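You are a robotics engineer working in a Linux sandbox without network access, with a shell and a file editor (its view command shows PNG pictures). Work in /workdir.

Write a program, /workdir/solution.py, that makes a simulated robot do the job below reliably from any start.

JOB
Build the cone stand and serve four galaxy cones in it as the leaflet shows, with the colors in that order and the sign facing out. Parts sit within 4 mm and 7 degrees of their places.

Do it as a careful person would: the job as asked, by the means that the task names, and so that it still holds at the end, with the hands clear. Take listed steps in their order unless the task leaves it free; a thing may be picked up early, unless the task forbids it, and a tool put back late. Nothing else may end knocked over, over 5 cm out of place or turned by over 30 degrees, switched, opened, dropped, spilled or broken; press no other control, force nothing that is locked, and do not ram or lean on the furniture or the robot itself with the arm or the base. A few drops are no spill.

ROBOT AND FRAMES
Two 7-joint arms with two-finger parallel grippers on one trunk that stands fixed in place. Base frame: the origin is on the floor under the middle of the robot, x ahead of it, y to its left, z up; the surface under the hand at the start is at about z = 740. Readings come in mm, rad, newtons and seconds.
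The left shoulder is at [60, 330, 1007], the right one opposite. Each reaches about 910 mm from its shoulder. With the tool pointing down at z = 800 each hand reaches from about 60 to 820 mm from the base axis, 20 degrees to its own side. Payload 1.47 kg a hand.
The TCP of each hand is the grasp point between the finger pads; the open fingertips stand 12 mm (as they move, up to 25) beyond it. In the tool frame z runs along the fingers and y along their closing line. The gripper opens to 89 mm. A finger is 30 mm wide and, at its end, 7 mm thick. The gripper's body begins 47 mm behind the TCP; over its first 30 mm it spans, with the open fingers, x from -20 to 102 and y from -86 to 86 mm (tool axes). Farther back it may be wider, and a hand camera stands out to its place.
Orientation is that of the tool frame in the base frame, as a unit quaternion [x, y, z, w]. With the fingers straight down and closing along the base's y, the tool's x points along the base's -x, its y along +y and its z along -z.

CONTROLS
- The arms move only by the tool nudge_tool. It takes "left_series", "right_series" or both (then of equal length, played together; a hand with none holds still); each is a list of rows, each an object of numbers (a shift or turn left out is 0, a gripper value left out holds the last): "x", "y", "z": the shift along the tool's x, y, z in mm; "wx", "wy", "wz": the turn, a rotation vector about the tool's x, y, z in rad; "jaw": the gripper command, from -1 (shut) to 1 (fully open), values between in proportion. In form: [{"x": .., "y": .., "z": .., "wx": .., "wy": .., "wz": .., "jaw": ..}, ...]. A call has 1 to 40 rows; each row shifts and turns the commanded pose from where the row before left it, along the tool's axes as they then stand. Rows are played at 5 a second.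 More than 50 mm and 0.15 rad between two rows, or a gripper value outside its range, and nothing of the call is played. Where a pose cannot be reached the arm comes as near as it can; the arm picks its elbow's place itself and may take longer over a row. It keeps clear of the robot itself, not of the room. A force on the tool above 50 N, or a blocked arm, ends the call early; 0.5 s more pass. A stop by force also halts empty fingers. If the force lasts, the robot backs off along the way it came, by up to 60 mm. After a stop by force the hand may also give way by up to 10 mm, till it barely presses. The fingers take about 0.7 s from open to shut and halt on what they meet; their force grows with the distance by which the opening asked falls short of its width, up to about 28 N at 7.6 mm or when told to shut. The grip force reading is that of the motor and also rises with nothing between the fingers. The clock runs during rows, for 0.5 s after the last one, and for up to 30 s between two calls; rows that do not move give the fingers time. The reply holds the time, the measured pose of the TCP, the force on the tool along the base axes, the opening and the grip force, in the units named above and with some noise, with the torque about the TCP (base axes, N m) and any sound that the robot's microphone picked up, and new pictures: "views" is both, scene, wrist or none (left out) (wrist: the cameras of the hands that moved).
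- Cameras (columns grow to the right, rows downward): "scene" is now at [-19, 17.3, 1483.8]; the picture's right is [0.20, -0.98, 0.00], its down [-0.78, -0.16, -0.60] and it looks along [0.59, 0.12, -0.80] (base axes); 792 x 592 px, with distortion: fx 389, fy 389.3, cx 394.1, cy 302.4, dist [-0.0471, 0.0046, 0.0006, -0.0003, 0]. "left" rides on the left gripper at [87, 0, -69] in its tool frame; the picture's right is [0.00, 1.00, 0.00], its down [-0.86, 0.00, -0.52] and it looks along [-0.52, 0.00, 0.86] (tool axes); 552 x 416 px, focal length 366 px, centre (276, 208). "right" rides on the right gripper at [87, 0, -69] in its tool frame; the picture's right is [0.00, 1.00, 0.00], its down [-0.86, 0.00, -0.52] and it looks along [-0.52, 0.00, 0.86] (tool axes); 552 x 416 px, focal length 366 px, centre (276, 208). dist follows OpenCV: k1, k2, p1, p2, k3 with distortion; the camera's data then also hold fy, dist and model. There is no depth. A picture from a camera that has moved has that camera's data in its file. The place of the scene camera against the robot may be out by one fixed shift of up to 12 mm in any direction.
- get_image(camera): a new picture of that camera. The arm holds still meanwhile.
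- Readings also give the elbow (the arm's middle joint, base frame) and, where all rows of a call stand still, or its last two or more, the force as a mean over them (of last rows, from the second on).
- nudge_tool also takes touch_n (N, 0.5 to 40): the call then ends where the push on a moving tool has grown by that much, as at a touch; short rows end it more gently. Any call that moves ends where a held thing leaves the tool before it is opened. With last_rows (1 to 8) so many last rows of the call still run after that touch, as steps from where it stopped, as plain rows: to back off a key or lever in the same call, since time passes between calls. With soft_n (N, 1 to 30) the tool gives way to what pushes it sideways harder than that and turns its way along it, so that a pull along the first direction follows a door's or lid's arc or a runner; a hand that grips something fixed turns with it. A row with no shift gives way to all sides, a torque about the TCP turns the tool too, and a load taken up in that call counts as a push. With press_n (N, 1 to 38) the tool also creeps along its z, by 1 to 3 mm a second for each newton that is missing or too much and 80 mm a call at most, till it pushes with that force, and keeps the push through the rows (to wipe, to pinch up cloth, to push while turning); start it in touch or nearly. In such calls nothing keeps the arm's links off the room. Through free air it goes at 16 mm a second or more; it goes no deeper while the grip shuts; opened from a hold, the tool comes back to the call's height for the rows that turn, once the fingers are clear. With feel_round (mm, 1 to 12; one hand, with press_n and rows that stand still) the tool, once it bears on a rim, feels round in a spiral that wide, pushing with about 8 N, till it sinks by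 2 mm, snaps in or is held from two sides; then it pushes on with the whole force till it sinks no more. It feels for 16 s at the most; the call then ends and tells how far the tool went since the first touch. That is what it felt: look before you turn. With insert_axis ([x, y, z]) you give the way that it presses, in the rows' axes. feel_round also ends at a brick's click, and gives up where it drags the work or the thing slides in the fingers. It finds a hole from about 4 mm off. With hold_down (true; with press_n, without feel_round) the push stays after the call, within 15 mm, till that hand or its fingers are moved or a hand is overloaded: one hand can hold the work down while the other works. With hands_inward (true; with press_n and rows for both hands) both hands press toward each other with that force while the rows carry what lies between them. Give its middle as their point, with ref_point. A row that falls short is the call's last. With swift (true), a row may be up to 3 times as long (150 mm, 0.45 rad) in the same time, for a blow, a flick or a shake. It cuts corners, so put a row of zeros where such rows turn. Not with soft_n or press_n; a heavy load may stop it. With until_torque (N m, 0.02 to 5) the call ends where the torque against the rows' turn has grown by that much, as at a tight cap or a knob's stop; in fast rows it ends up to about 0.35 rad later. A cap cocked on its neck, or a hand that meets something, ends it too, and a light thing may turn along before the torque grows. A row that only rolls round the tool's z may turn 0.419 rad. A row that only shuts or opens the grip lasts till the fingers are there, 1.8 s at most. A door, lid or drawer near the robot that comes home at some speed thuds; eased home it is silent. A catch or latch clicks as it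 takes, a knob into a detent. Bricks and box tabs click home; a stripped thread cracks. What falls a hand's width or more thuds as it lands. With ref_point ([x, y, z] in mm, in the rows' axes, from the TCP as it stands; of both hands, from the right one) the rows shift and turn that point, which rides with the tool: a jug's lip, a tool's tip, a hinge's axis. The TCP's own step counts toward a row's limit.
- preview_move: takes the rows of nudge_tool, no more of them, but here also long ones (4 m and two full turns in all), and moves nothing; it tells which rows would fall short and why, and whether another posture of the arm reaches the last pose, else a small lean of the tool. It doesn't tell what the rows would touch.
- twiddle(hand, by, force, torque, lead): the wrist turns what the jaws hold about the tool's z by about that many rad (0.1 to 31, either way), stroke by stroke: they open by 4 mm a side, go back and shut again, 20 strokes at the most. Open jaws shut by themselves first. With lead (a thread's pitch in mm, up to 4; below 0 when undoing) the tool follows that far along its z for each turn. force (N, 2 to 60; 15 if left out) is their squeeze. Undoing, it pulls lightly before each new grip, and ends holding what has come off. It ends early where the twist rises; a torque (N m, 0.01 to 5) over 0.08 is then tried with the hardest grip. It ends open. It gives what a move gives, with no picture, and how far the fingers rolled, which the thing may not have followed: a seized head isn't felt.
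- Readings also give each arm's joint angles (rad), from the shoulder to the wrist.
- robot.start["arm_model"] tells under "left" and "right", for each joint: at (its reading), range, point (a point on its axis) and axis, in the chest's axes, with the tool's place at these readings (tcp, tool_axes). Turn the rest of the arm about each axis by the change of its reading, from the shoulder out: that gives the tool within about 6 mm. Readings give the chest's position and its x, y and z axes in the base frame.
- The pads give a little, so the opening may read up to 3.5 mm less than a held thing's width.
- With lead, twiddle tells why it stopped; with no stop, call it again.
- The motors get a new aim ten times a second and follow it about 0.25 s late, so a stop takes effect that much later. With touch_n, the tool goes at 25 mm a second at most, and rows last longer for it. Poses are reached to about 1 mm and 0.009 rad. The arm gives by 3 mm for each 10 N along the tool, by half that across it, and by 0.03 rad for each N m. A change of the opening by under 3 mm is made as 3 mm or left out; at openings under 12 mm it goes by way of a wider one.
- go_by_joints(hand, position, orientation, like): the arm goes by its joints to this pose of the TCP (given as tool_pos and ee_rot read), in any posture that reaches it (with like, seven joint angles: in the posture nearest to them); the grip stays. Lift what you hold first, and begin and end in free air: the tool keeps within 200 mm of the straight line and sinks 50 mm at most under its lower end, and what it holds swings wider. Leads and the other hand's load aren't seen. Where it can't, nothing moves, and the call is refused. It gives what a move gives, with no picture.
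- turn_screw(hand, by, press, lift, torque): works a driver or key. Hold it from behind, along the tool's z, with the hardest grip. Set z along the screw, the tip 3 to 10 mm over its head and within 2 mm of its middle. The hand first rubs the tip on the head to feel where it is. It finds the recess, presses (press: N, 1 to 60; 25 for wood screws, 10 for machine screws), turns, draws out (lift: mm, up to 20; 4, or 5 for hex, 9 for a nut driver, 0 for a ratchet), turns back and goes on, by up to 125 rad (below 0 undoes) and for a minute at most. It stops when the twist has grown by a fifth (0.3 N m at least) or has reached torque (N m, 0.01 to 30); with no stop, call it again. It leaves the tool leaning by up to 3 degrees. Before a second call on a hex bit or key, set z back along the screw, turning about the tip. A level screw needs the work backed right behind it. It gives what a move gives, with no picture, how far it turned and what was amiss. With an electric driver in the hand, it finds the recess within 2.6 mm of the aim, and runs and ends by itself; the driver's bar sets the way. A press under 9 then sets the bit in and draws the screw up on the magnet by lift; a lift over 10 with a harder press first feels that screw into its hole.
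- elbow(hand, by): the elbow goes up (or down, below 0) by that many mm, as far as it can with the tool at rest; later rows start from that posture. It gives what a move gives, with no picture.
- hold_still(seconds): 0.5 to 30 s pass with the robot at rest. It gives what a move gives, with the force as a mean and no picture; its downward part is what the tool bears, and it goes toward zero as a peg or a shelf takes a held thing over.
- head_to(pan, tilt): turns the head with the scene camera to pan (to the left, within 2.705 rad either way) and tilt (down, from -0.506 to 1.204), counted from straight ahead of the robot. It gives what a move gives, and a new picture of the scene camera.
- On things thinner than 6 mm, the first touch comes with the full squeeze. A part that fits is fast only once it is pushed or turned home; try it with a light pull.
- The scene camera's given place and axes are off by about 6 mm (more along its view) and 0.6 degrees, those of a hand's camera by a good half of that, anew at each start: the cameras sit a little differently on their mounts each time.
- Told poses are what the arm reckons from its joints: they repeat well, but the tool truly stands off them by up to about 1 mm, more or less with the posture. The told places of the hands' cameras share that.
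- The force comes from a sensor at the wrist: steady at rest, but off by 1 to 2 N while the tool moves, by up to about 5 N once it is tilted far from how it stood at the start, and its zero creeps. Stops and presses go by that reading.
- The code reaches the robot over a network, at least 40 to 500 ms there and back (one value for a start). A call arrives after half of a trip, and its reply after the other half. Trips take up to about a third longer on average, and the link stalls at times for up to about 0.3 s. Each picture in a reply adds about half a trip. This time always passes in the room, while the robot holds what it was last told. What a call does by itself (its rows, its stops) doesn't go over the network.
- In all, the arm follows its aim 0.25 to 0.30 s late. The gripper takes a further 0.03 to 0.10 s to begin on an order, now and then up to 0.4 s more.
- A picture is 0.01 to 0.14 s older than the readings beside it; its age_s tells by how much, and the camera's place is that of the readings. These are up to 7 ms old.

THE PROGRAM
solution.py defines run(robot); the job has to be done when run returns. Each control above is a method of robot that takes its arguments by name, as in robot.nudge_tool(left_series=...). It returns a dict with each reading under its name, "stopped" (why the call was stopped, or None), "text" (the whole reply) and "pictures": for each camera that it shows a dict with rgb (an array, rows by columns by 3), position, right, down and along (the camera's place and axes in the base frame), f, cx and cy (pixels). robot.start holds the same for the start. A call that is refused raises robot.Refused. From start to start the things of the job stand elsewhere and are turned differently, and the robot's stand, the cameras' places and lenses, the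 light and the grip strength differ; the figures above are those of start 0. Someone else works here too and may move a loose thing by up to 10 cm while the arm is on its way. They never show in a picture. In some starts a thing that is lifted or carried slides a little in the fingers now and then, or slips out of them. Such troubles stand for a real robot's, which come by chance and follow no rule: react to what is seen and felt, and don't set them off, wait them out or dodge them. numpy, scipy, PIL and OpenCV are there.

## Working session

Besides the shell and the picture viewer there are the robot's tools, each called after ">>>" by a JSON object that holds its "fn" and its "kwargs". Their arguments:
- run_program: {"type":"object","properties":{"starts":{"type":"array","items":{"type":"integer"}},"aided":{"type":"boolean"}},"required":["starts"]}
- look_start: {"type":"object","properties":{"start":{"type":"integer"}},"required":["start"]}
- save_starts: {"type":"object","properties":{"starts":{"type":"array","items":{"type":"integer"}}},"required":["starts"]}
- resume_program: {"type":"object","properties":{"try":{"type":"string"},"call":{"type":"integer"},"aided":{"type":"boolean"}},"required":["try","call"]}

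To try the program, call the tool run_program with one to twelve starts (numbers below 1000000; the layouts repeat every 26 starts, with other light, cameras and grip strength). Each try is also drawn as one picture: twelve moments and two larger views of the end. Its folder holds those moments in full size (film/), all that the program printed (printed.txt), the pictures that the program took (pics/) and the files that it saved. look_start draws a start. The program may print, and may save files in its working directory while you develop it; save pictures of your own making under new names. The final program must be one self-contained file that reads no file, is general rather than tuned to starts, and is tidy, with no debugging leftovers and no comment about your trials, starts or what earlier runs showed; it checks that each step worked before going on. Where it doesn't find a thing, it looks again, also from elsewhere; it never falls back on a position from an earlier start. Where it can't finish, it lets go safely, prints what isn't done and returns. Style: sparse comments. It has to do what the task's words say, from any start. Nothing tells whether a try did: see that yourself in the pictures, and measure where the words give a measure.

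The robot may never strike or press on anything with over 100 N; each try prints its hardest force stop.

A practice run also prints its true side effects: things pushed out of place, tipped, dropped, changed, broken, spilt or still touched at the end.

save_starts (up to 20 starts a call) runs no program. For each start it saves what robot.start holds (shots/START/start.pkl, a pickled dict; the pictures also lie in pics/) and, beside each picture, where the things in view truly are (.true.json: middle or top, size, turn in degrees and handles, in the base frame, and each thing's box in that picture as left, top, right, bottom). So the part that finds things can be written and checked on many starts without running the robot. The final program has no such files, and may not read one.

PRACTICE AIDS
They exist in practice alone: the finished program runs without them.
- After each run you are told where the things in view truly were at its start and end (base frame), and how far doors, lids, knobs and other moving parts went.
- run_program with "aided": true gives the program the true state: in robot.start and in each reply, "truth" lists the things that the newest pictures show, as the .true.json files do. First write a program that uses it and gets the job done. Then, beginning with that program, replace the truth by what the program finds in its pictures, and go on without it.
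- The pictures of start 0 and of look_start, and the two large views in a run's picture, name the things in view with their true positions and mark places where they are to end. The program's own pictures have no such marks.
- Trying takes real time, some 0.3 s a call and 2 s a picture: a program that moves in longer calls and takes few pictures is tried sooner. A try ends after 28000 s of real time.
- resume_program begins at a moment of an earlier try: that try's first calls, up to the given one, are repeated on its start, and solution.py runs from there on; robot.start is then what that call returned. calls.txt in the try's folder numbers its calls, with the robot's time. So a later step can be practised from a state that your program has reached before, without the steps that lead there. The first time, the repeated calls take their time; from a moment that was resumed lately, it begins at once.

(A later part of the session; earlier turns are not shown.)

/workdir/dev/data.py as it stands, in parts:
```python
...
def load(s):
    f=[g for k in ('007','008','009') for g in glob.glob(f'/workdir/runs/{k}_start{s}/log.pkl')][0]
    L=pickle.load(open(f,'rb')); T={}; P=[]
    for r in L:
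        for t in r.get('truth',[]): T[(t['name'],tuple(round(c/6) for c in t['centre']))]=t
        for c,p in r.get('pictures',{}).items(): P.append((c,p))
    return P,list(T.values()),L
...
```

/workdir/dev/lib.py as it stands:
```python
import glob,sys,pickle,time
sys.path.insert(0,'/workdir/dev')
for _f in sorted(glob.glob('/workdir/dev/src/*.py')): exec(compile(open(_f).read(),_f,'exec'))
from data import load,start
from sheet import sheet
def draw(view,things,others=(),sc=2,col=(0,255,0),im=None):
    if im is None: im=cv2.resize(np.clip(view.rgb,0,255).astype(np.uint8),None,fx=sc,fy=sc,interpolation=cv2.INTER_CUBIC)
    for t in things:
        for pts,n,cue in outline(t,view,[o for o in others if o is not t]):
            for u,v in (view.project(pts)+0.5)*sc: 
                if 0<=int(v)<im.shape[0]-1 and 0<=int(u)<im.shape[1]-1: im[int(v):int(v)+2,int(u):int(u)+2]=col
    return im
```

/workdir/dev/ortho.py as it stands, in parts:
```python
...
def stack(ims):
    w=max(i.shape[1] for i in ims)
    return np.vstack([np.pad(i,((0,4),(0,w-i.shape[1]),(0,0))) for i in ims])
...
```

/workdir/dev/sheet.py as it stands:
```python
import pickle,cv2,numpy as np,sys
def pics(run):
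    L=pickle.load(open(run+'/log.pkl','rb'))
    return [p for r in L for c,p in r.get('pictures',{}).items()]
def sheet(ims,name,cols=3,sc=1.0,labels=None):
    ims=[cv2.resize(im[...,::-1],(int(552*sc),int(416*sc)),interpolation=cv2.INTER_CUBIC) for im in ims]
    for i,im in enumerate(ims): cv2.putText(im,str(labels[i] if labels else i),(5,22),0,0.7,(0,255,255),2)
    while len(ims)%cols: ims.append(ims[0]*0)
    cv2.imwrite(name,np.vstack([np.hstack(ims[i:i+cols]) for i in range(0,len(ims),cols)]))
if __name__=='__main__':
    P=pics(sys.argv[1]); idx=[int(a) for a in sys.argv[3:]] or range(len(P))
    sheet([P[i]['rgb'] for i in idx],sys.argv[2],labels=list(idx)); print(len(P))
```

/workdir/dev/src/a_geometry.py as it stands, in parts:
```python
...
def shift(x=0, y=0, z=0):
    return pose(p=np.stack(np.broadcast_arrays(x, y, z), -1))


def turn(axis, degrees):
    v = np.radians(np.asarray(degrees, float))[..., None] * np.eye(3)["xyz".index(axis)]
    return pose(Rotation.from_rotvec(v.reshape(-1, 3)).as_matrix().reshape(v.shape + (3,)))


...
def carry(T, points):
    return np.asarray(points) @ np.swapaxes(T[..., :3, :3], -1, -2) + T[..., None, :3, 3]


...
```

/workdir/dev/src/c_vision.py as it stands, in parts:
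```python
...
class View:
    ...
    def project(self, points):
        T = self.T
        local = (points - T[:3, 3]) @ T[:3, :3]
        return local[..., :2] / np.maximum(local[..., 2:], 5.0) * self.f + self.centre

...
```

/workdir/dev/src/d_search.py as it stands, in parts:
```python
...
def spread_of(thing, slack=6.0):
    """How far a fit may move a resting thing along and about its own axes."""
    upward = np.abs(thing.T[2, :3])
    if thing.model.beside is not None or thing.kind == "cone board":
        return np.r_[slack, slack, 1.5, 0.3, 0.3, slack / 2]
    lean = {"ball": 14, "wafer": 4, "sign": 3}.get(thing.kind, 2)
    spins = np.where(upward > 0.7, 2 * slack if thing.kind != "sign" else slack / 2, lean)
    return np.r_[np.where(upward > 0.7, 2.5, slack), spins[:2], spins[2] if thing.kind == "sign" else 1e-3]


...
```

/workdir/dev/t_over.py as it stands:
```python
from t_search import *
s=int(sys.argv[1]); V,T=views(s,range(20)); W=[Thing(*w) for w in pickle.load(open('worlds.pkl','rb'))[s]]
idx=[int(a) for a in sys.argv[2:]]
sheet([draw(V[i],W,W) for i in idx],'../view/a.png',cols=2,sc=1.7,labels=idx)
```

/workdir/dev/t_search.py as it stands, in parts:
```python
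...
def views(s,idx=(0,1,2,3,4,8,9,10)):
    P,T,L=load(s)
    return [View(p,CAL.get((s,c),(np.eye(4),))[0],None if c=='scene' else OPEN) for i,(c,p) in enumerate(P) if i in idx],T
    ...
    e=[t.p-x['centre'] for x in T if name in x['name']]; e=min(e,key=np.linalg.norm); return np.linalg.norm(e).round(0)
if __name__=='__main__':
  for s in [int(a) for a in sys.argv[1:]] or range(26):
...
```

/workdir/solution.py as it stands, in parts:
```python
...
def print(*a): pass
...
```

View /workdir/view/a.png

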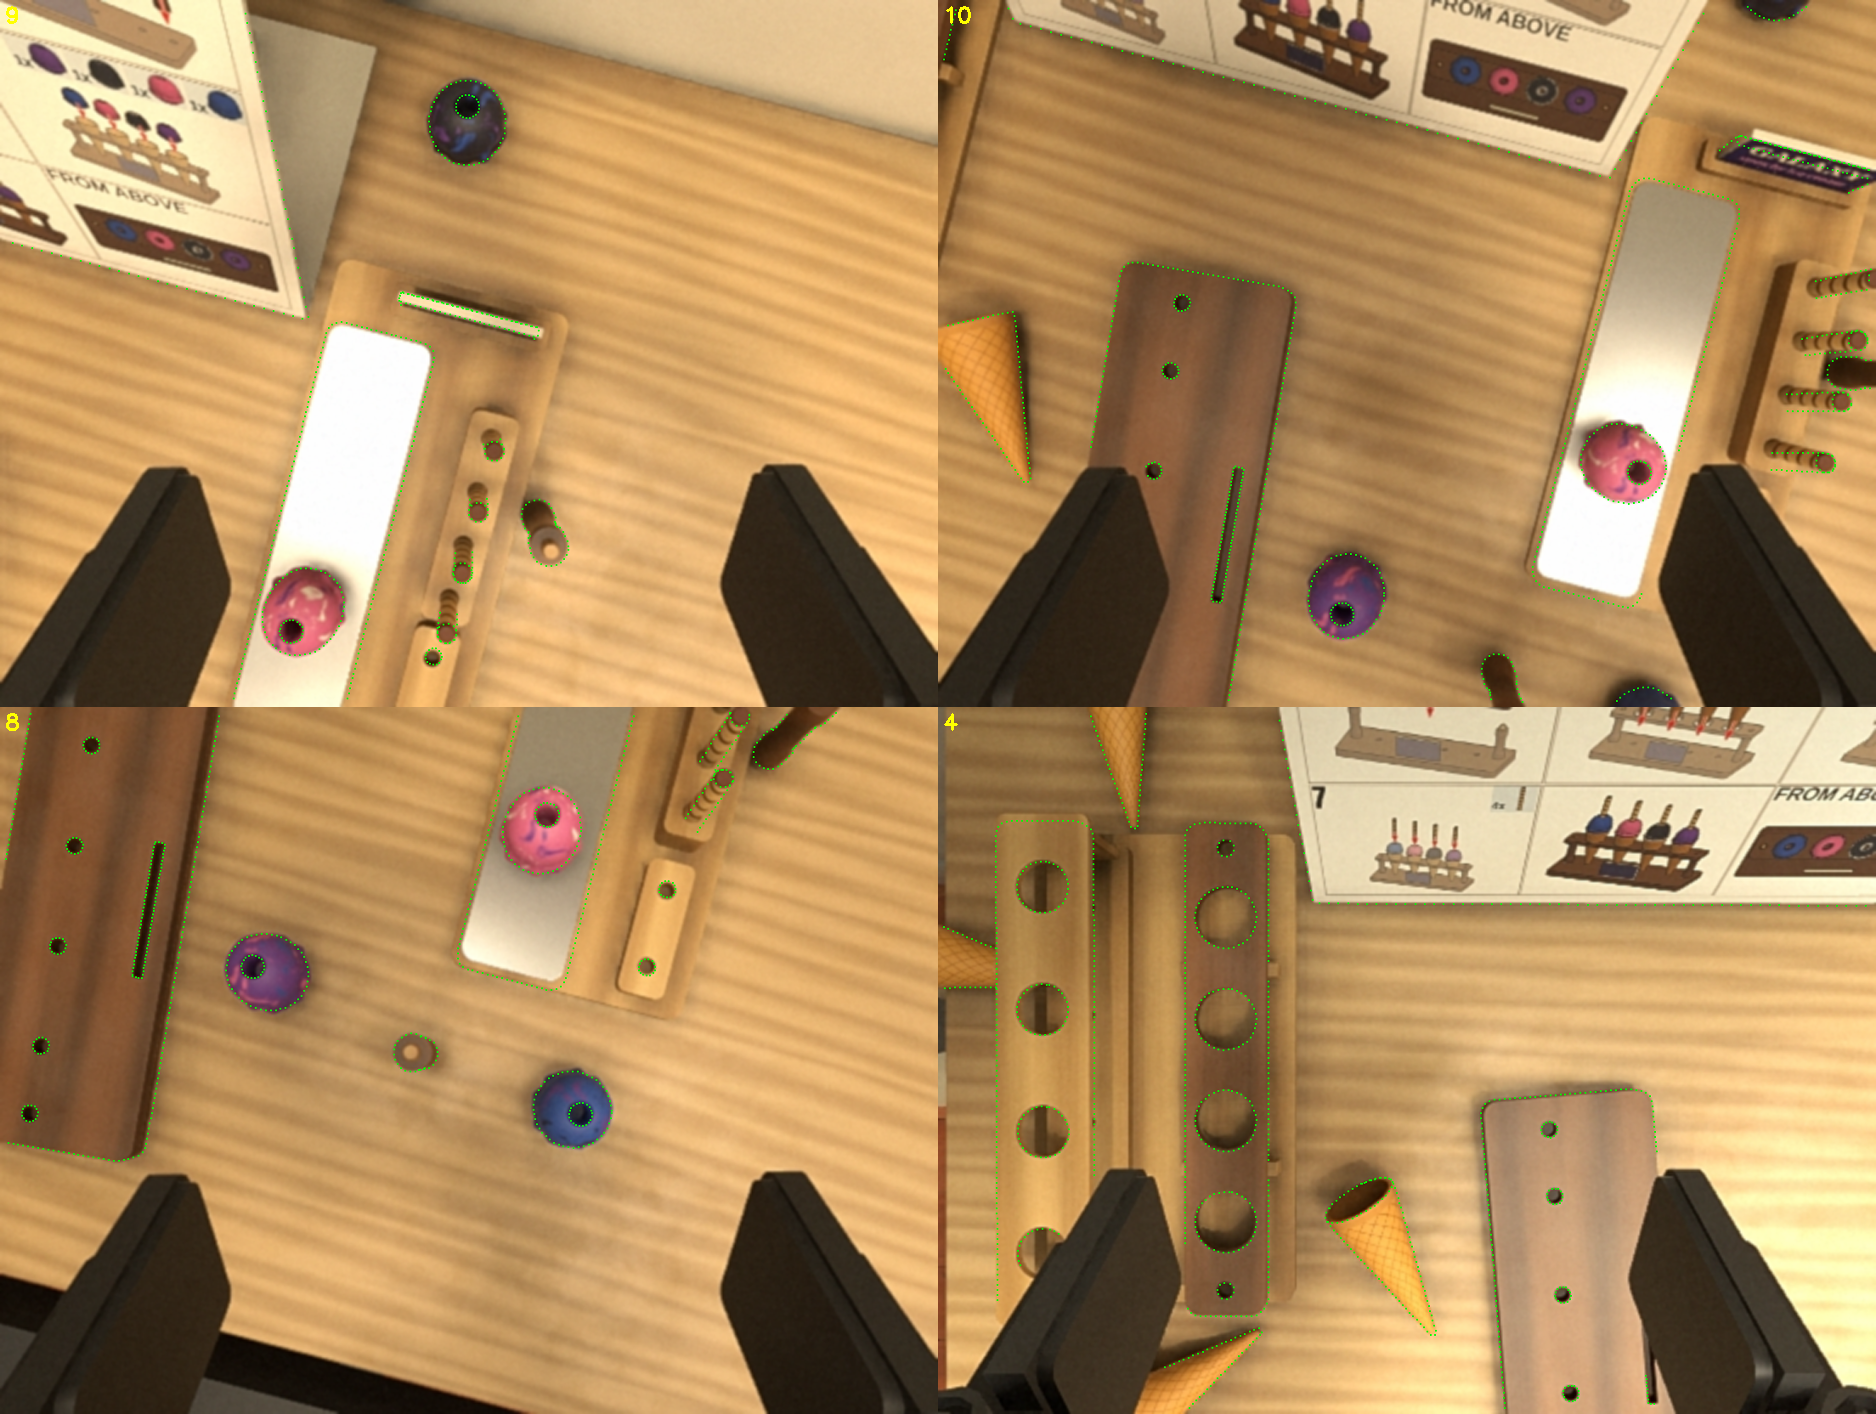

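```bash
cd /workdir/dev; cat > t_board.py <<'E'
from t_search import *
def orth(v,T,z,xr,yr,s=4):
    a=np.arange(xr[0],xr[1],1/s); b=np.arange(yr[1],yr[0],-1/s)
    X=np.stack(np.broadcast_arrays(a[None],b[:,None],z),-1)
    uv=v.project(carry(T,X.reshape(-1,3))).reshape(len(b),len(a),2).astype(np.float32)
    im=cv2.remap(v.rgb,uv,None,cv2.INTER_CUBIC); ok=cv2.remap(v.free,uv,None,cv2.INTER_NEAREST)>0
    im=im/np.median(im[ok],0)*[190,150,100] if ok.any() else im
    im[~ok]=np.nan; return im
def gridon(im,xr,yr,s=4,txt=''):
    im=np.ascontiguousarray(np.clip(np.nan_to_num(im),0,255).astype(np.uint8)[...,::-1]); ov=im.copy()
    for g in range(-200,200,10):
        x=int((g-xr[0])*s); y=int((yr[1]-g)*s)
        cv2.line(ov,(x,0),(x,9999),(255,255,0),1); cv2.line(ov,(0,y),(9999,y),(255,255,0),1)
    im=cv2.addWeighted(im,.8,ov,.2,0)
    for g in range(-200,200,20):
        x=int((g-xr[0])*s); y=int((yr[1]-g)*s)
        cv2.putText(im,str(g),(x+2,12),0,0.4,(255,255,255),1); cv2.putText(im,str(g),(2,y-2),0,0.4,(255,255,255),1)
    cv2.putText(im,txt,(40,40),0,0.8,(0,255,255),2)
    return im
if __name__=='__main__':
  which=sys.argv[1]; Z=[float(z) for z in sys.argv[2:]]; L=[]
  W=pickle.load(open('worlds.pkl','rb'))
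  for s in (0,3,4,7,8,12,13,16,20):
    V,T=views(s,(8,9,10) if which=='t' else (1,2,3))
    if which=='t':
        t=[t for t in T if 'sign' in t['name']][0]; B=shift(*t['centre'][:2],740)@turn('z',t['yaw']+90)@shift(-146,15)
    else: B=[w[1] for w in W[s] if w[0]=='cone board'][0]
    L+=[(v,B) for v in V]
  xr,yr=(-180,180),(-100,100)
  import warnings; warnings.simplefilter('ignore')
  cv2.imwrite('../view/a.png',np.vstack([gridon(np.nanmedian([orth(v,B,z,xr,yr) for v,B in L],0),xr,yr,txt=str(z)) for z in Z]))
E
python3 t_board.py t 8 17
```

```text
bash:  2284 Killed                     python3 t_board.py t 8 17
```

View /workdir/view/a.png

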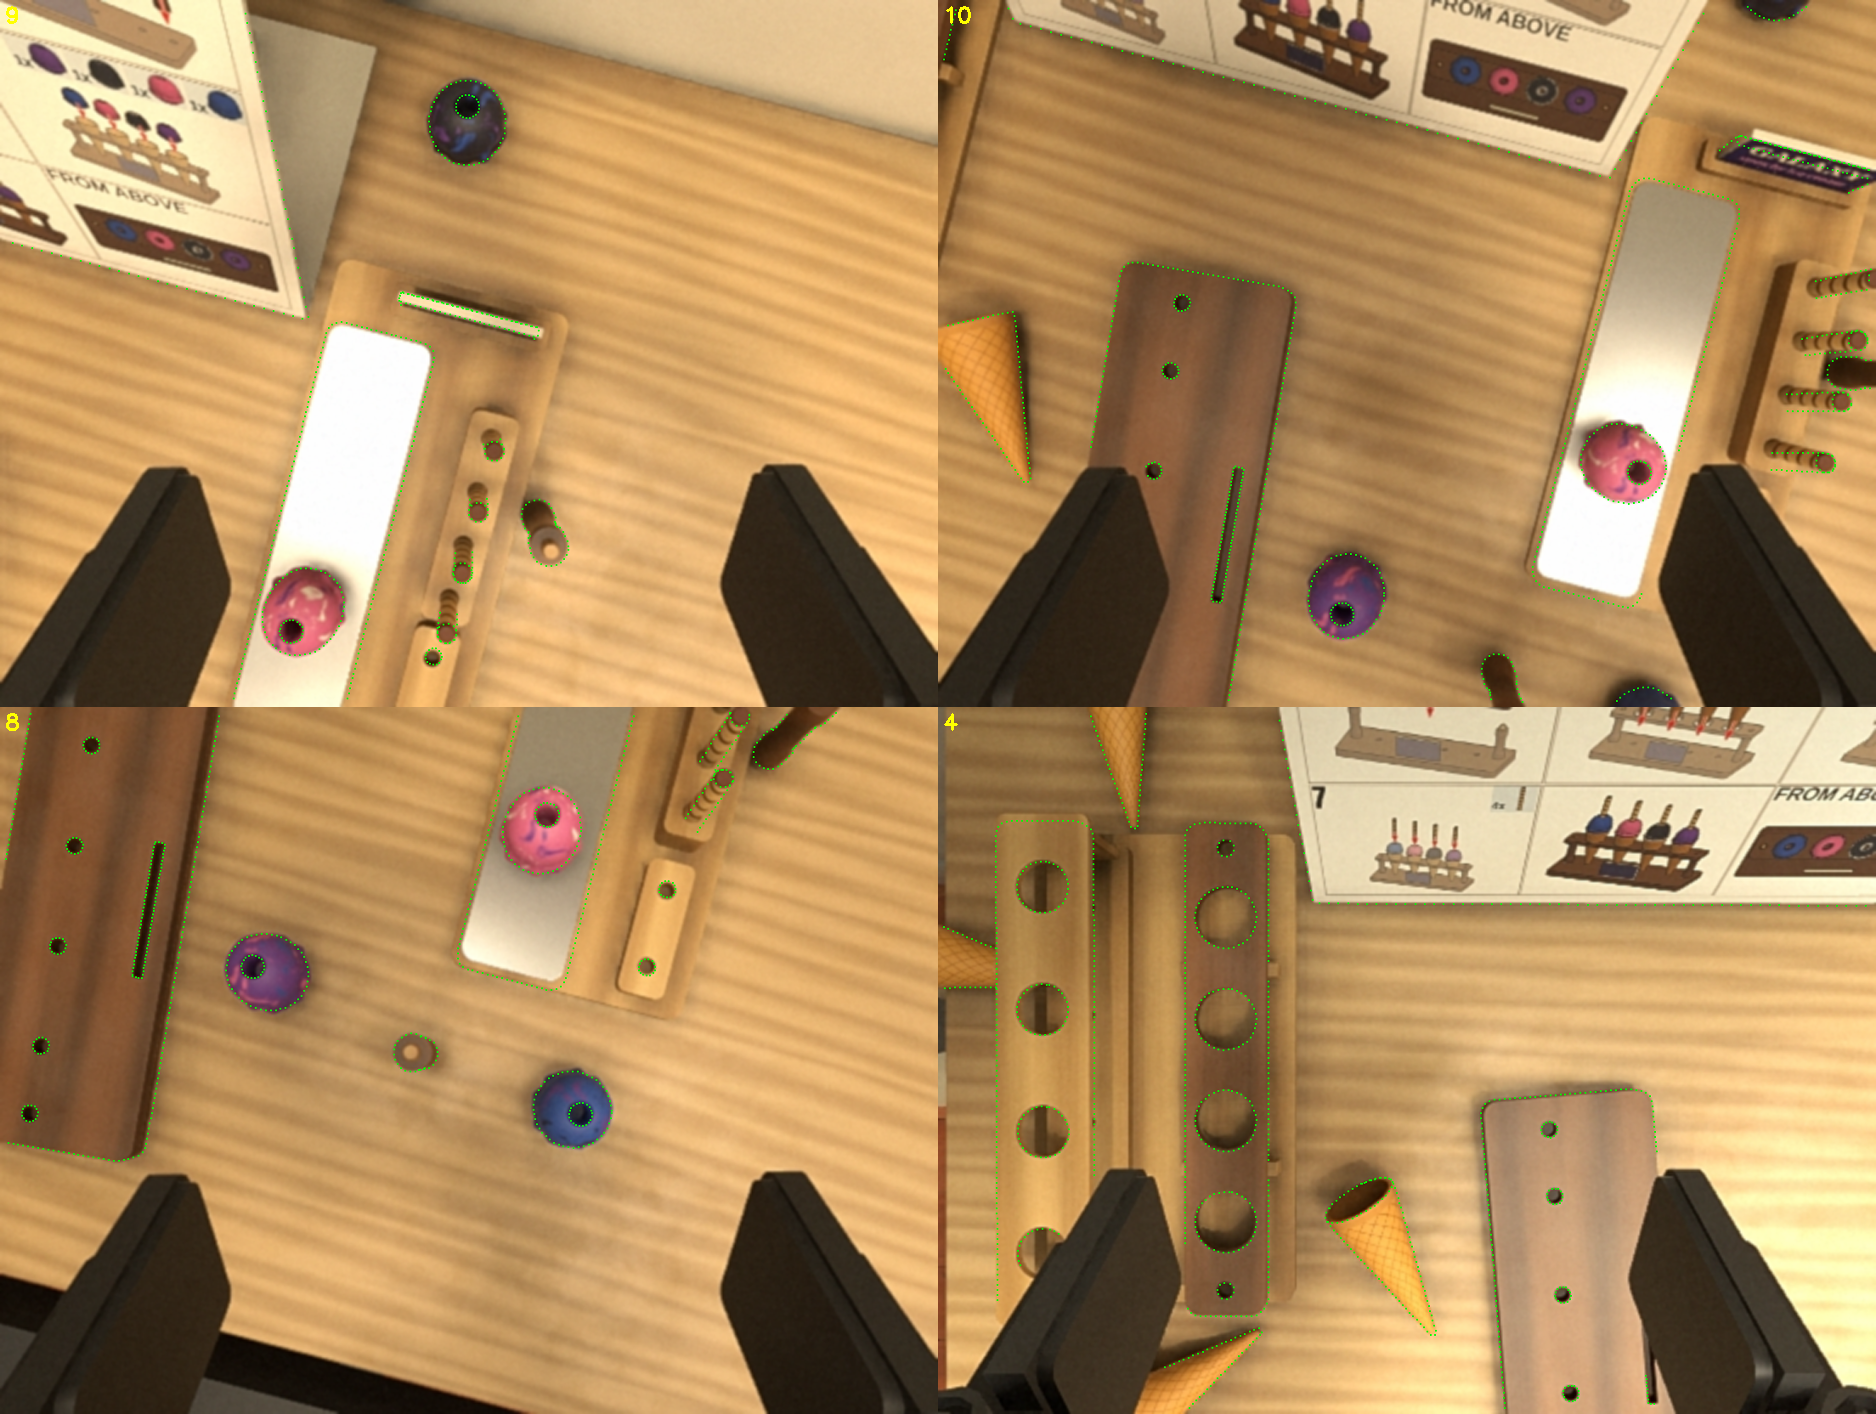

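```bash
cd /workdir/dev; python3 - <<'E'
s=open('t_board.py').read()
s=s.replace("  cv2.imwrite('../view/a.png',np.vstack([gridon(np.nanmedian([orth(v,B,z,xr,yr) for v,B in L],0),xr,yr,txt=str(z)) for z in Z]))",
"""  def mean(z):
    a=n=0
    for v,B in L:
        im=orth(v,B,z,xr,yr); a=a+np.nan_to_num(im); n=n+np.isfinite(im)
    return a/n
  cv2.imwrite('../view/a.png',np.vstack([gridon(mean(z),xr,yr,txt=str(z)) for z in Z]))""")
open('t_board.py','w').write(s)
E
python3 t_board.py t 8 17
```

```text
(no output)
```

View /workdir/view/a.png

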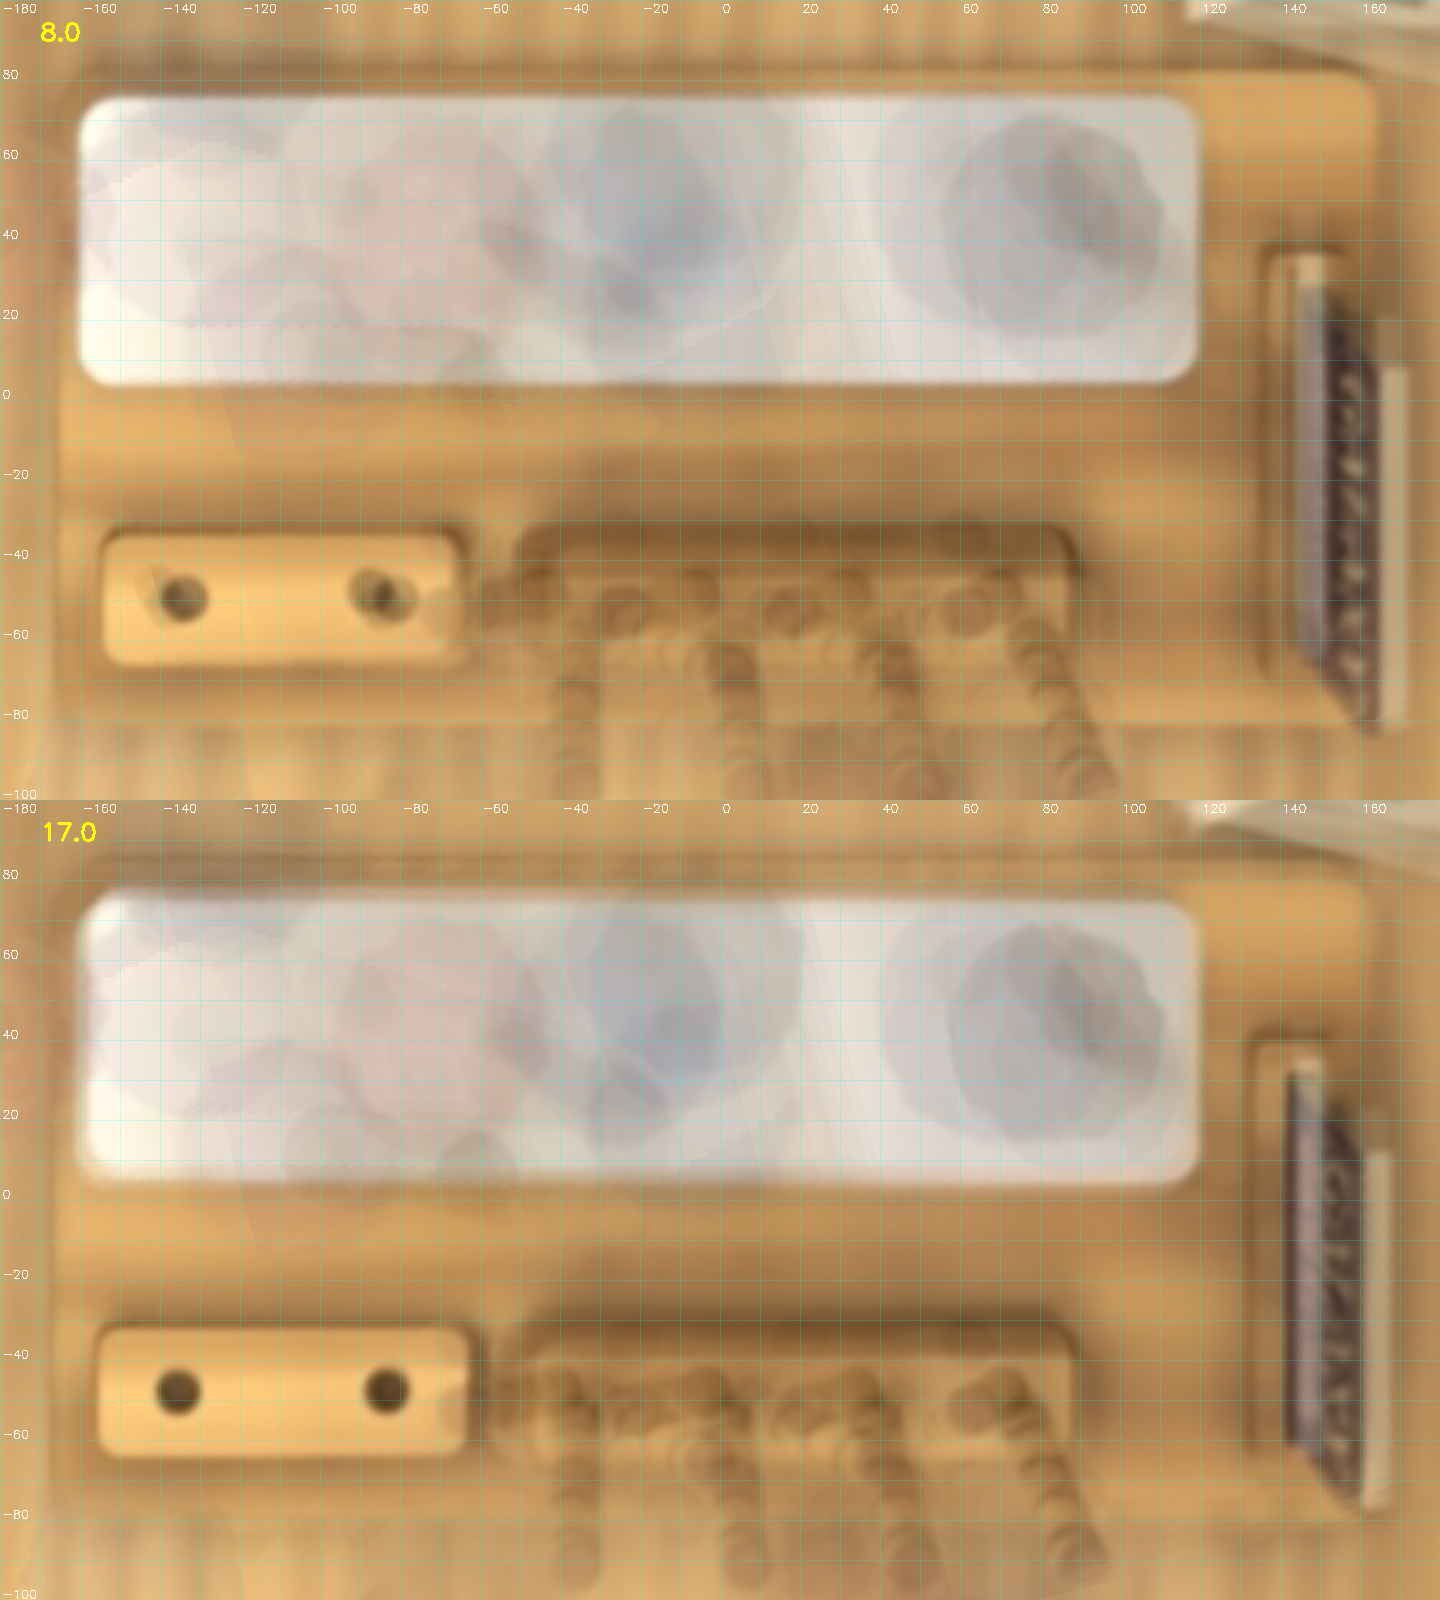

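```bash
cd /workdir/dev; python3 t_board.py c 8 67; python3 - <<'E'
from sheet import *
P=pics('/workdir/runs/006_start17'); print(len(P))
sheet([p['rgb'] for p in P],'/workdir/view/b.png',cols=4,sc=0.8)
E
```

```text
16
```

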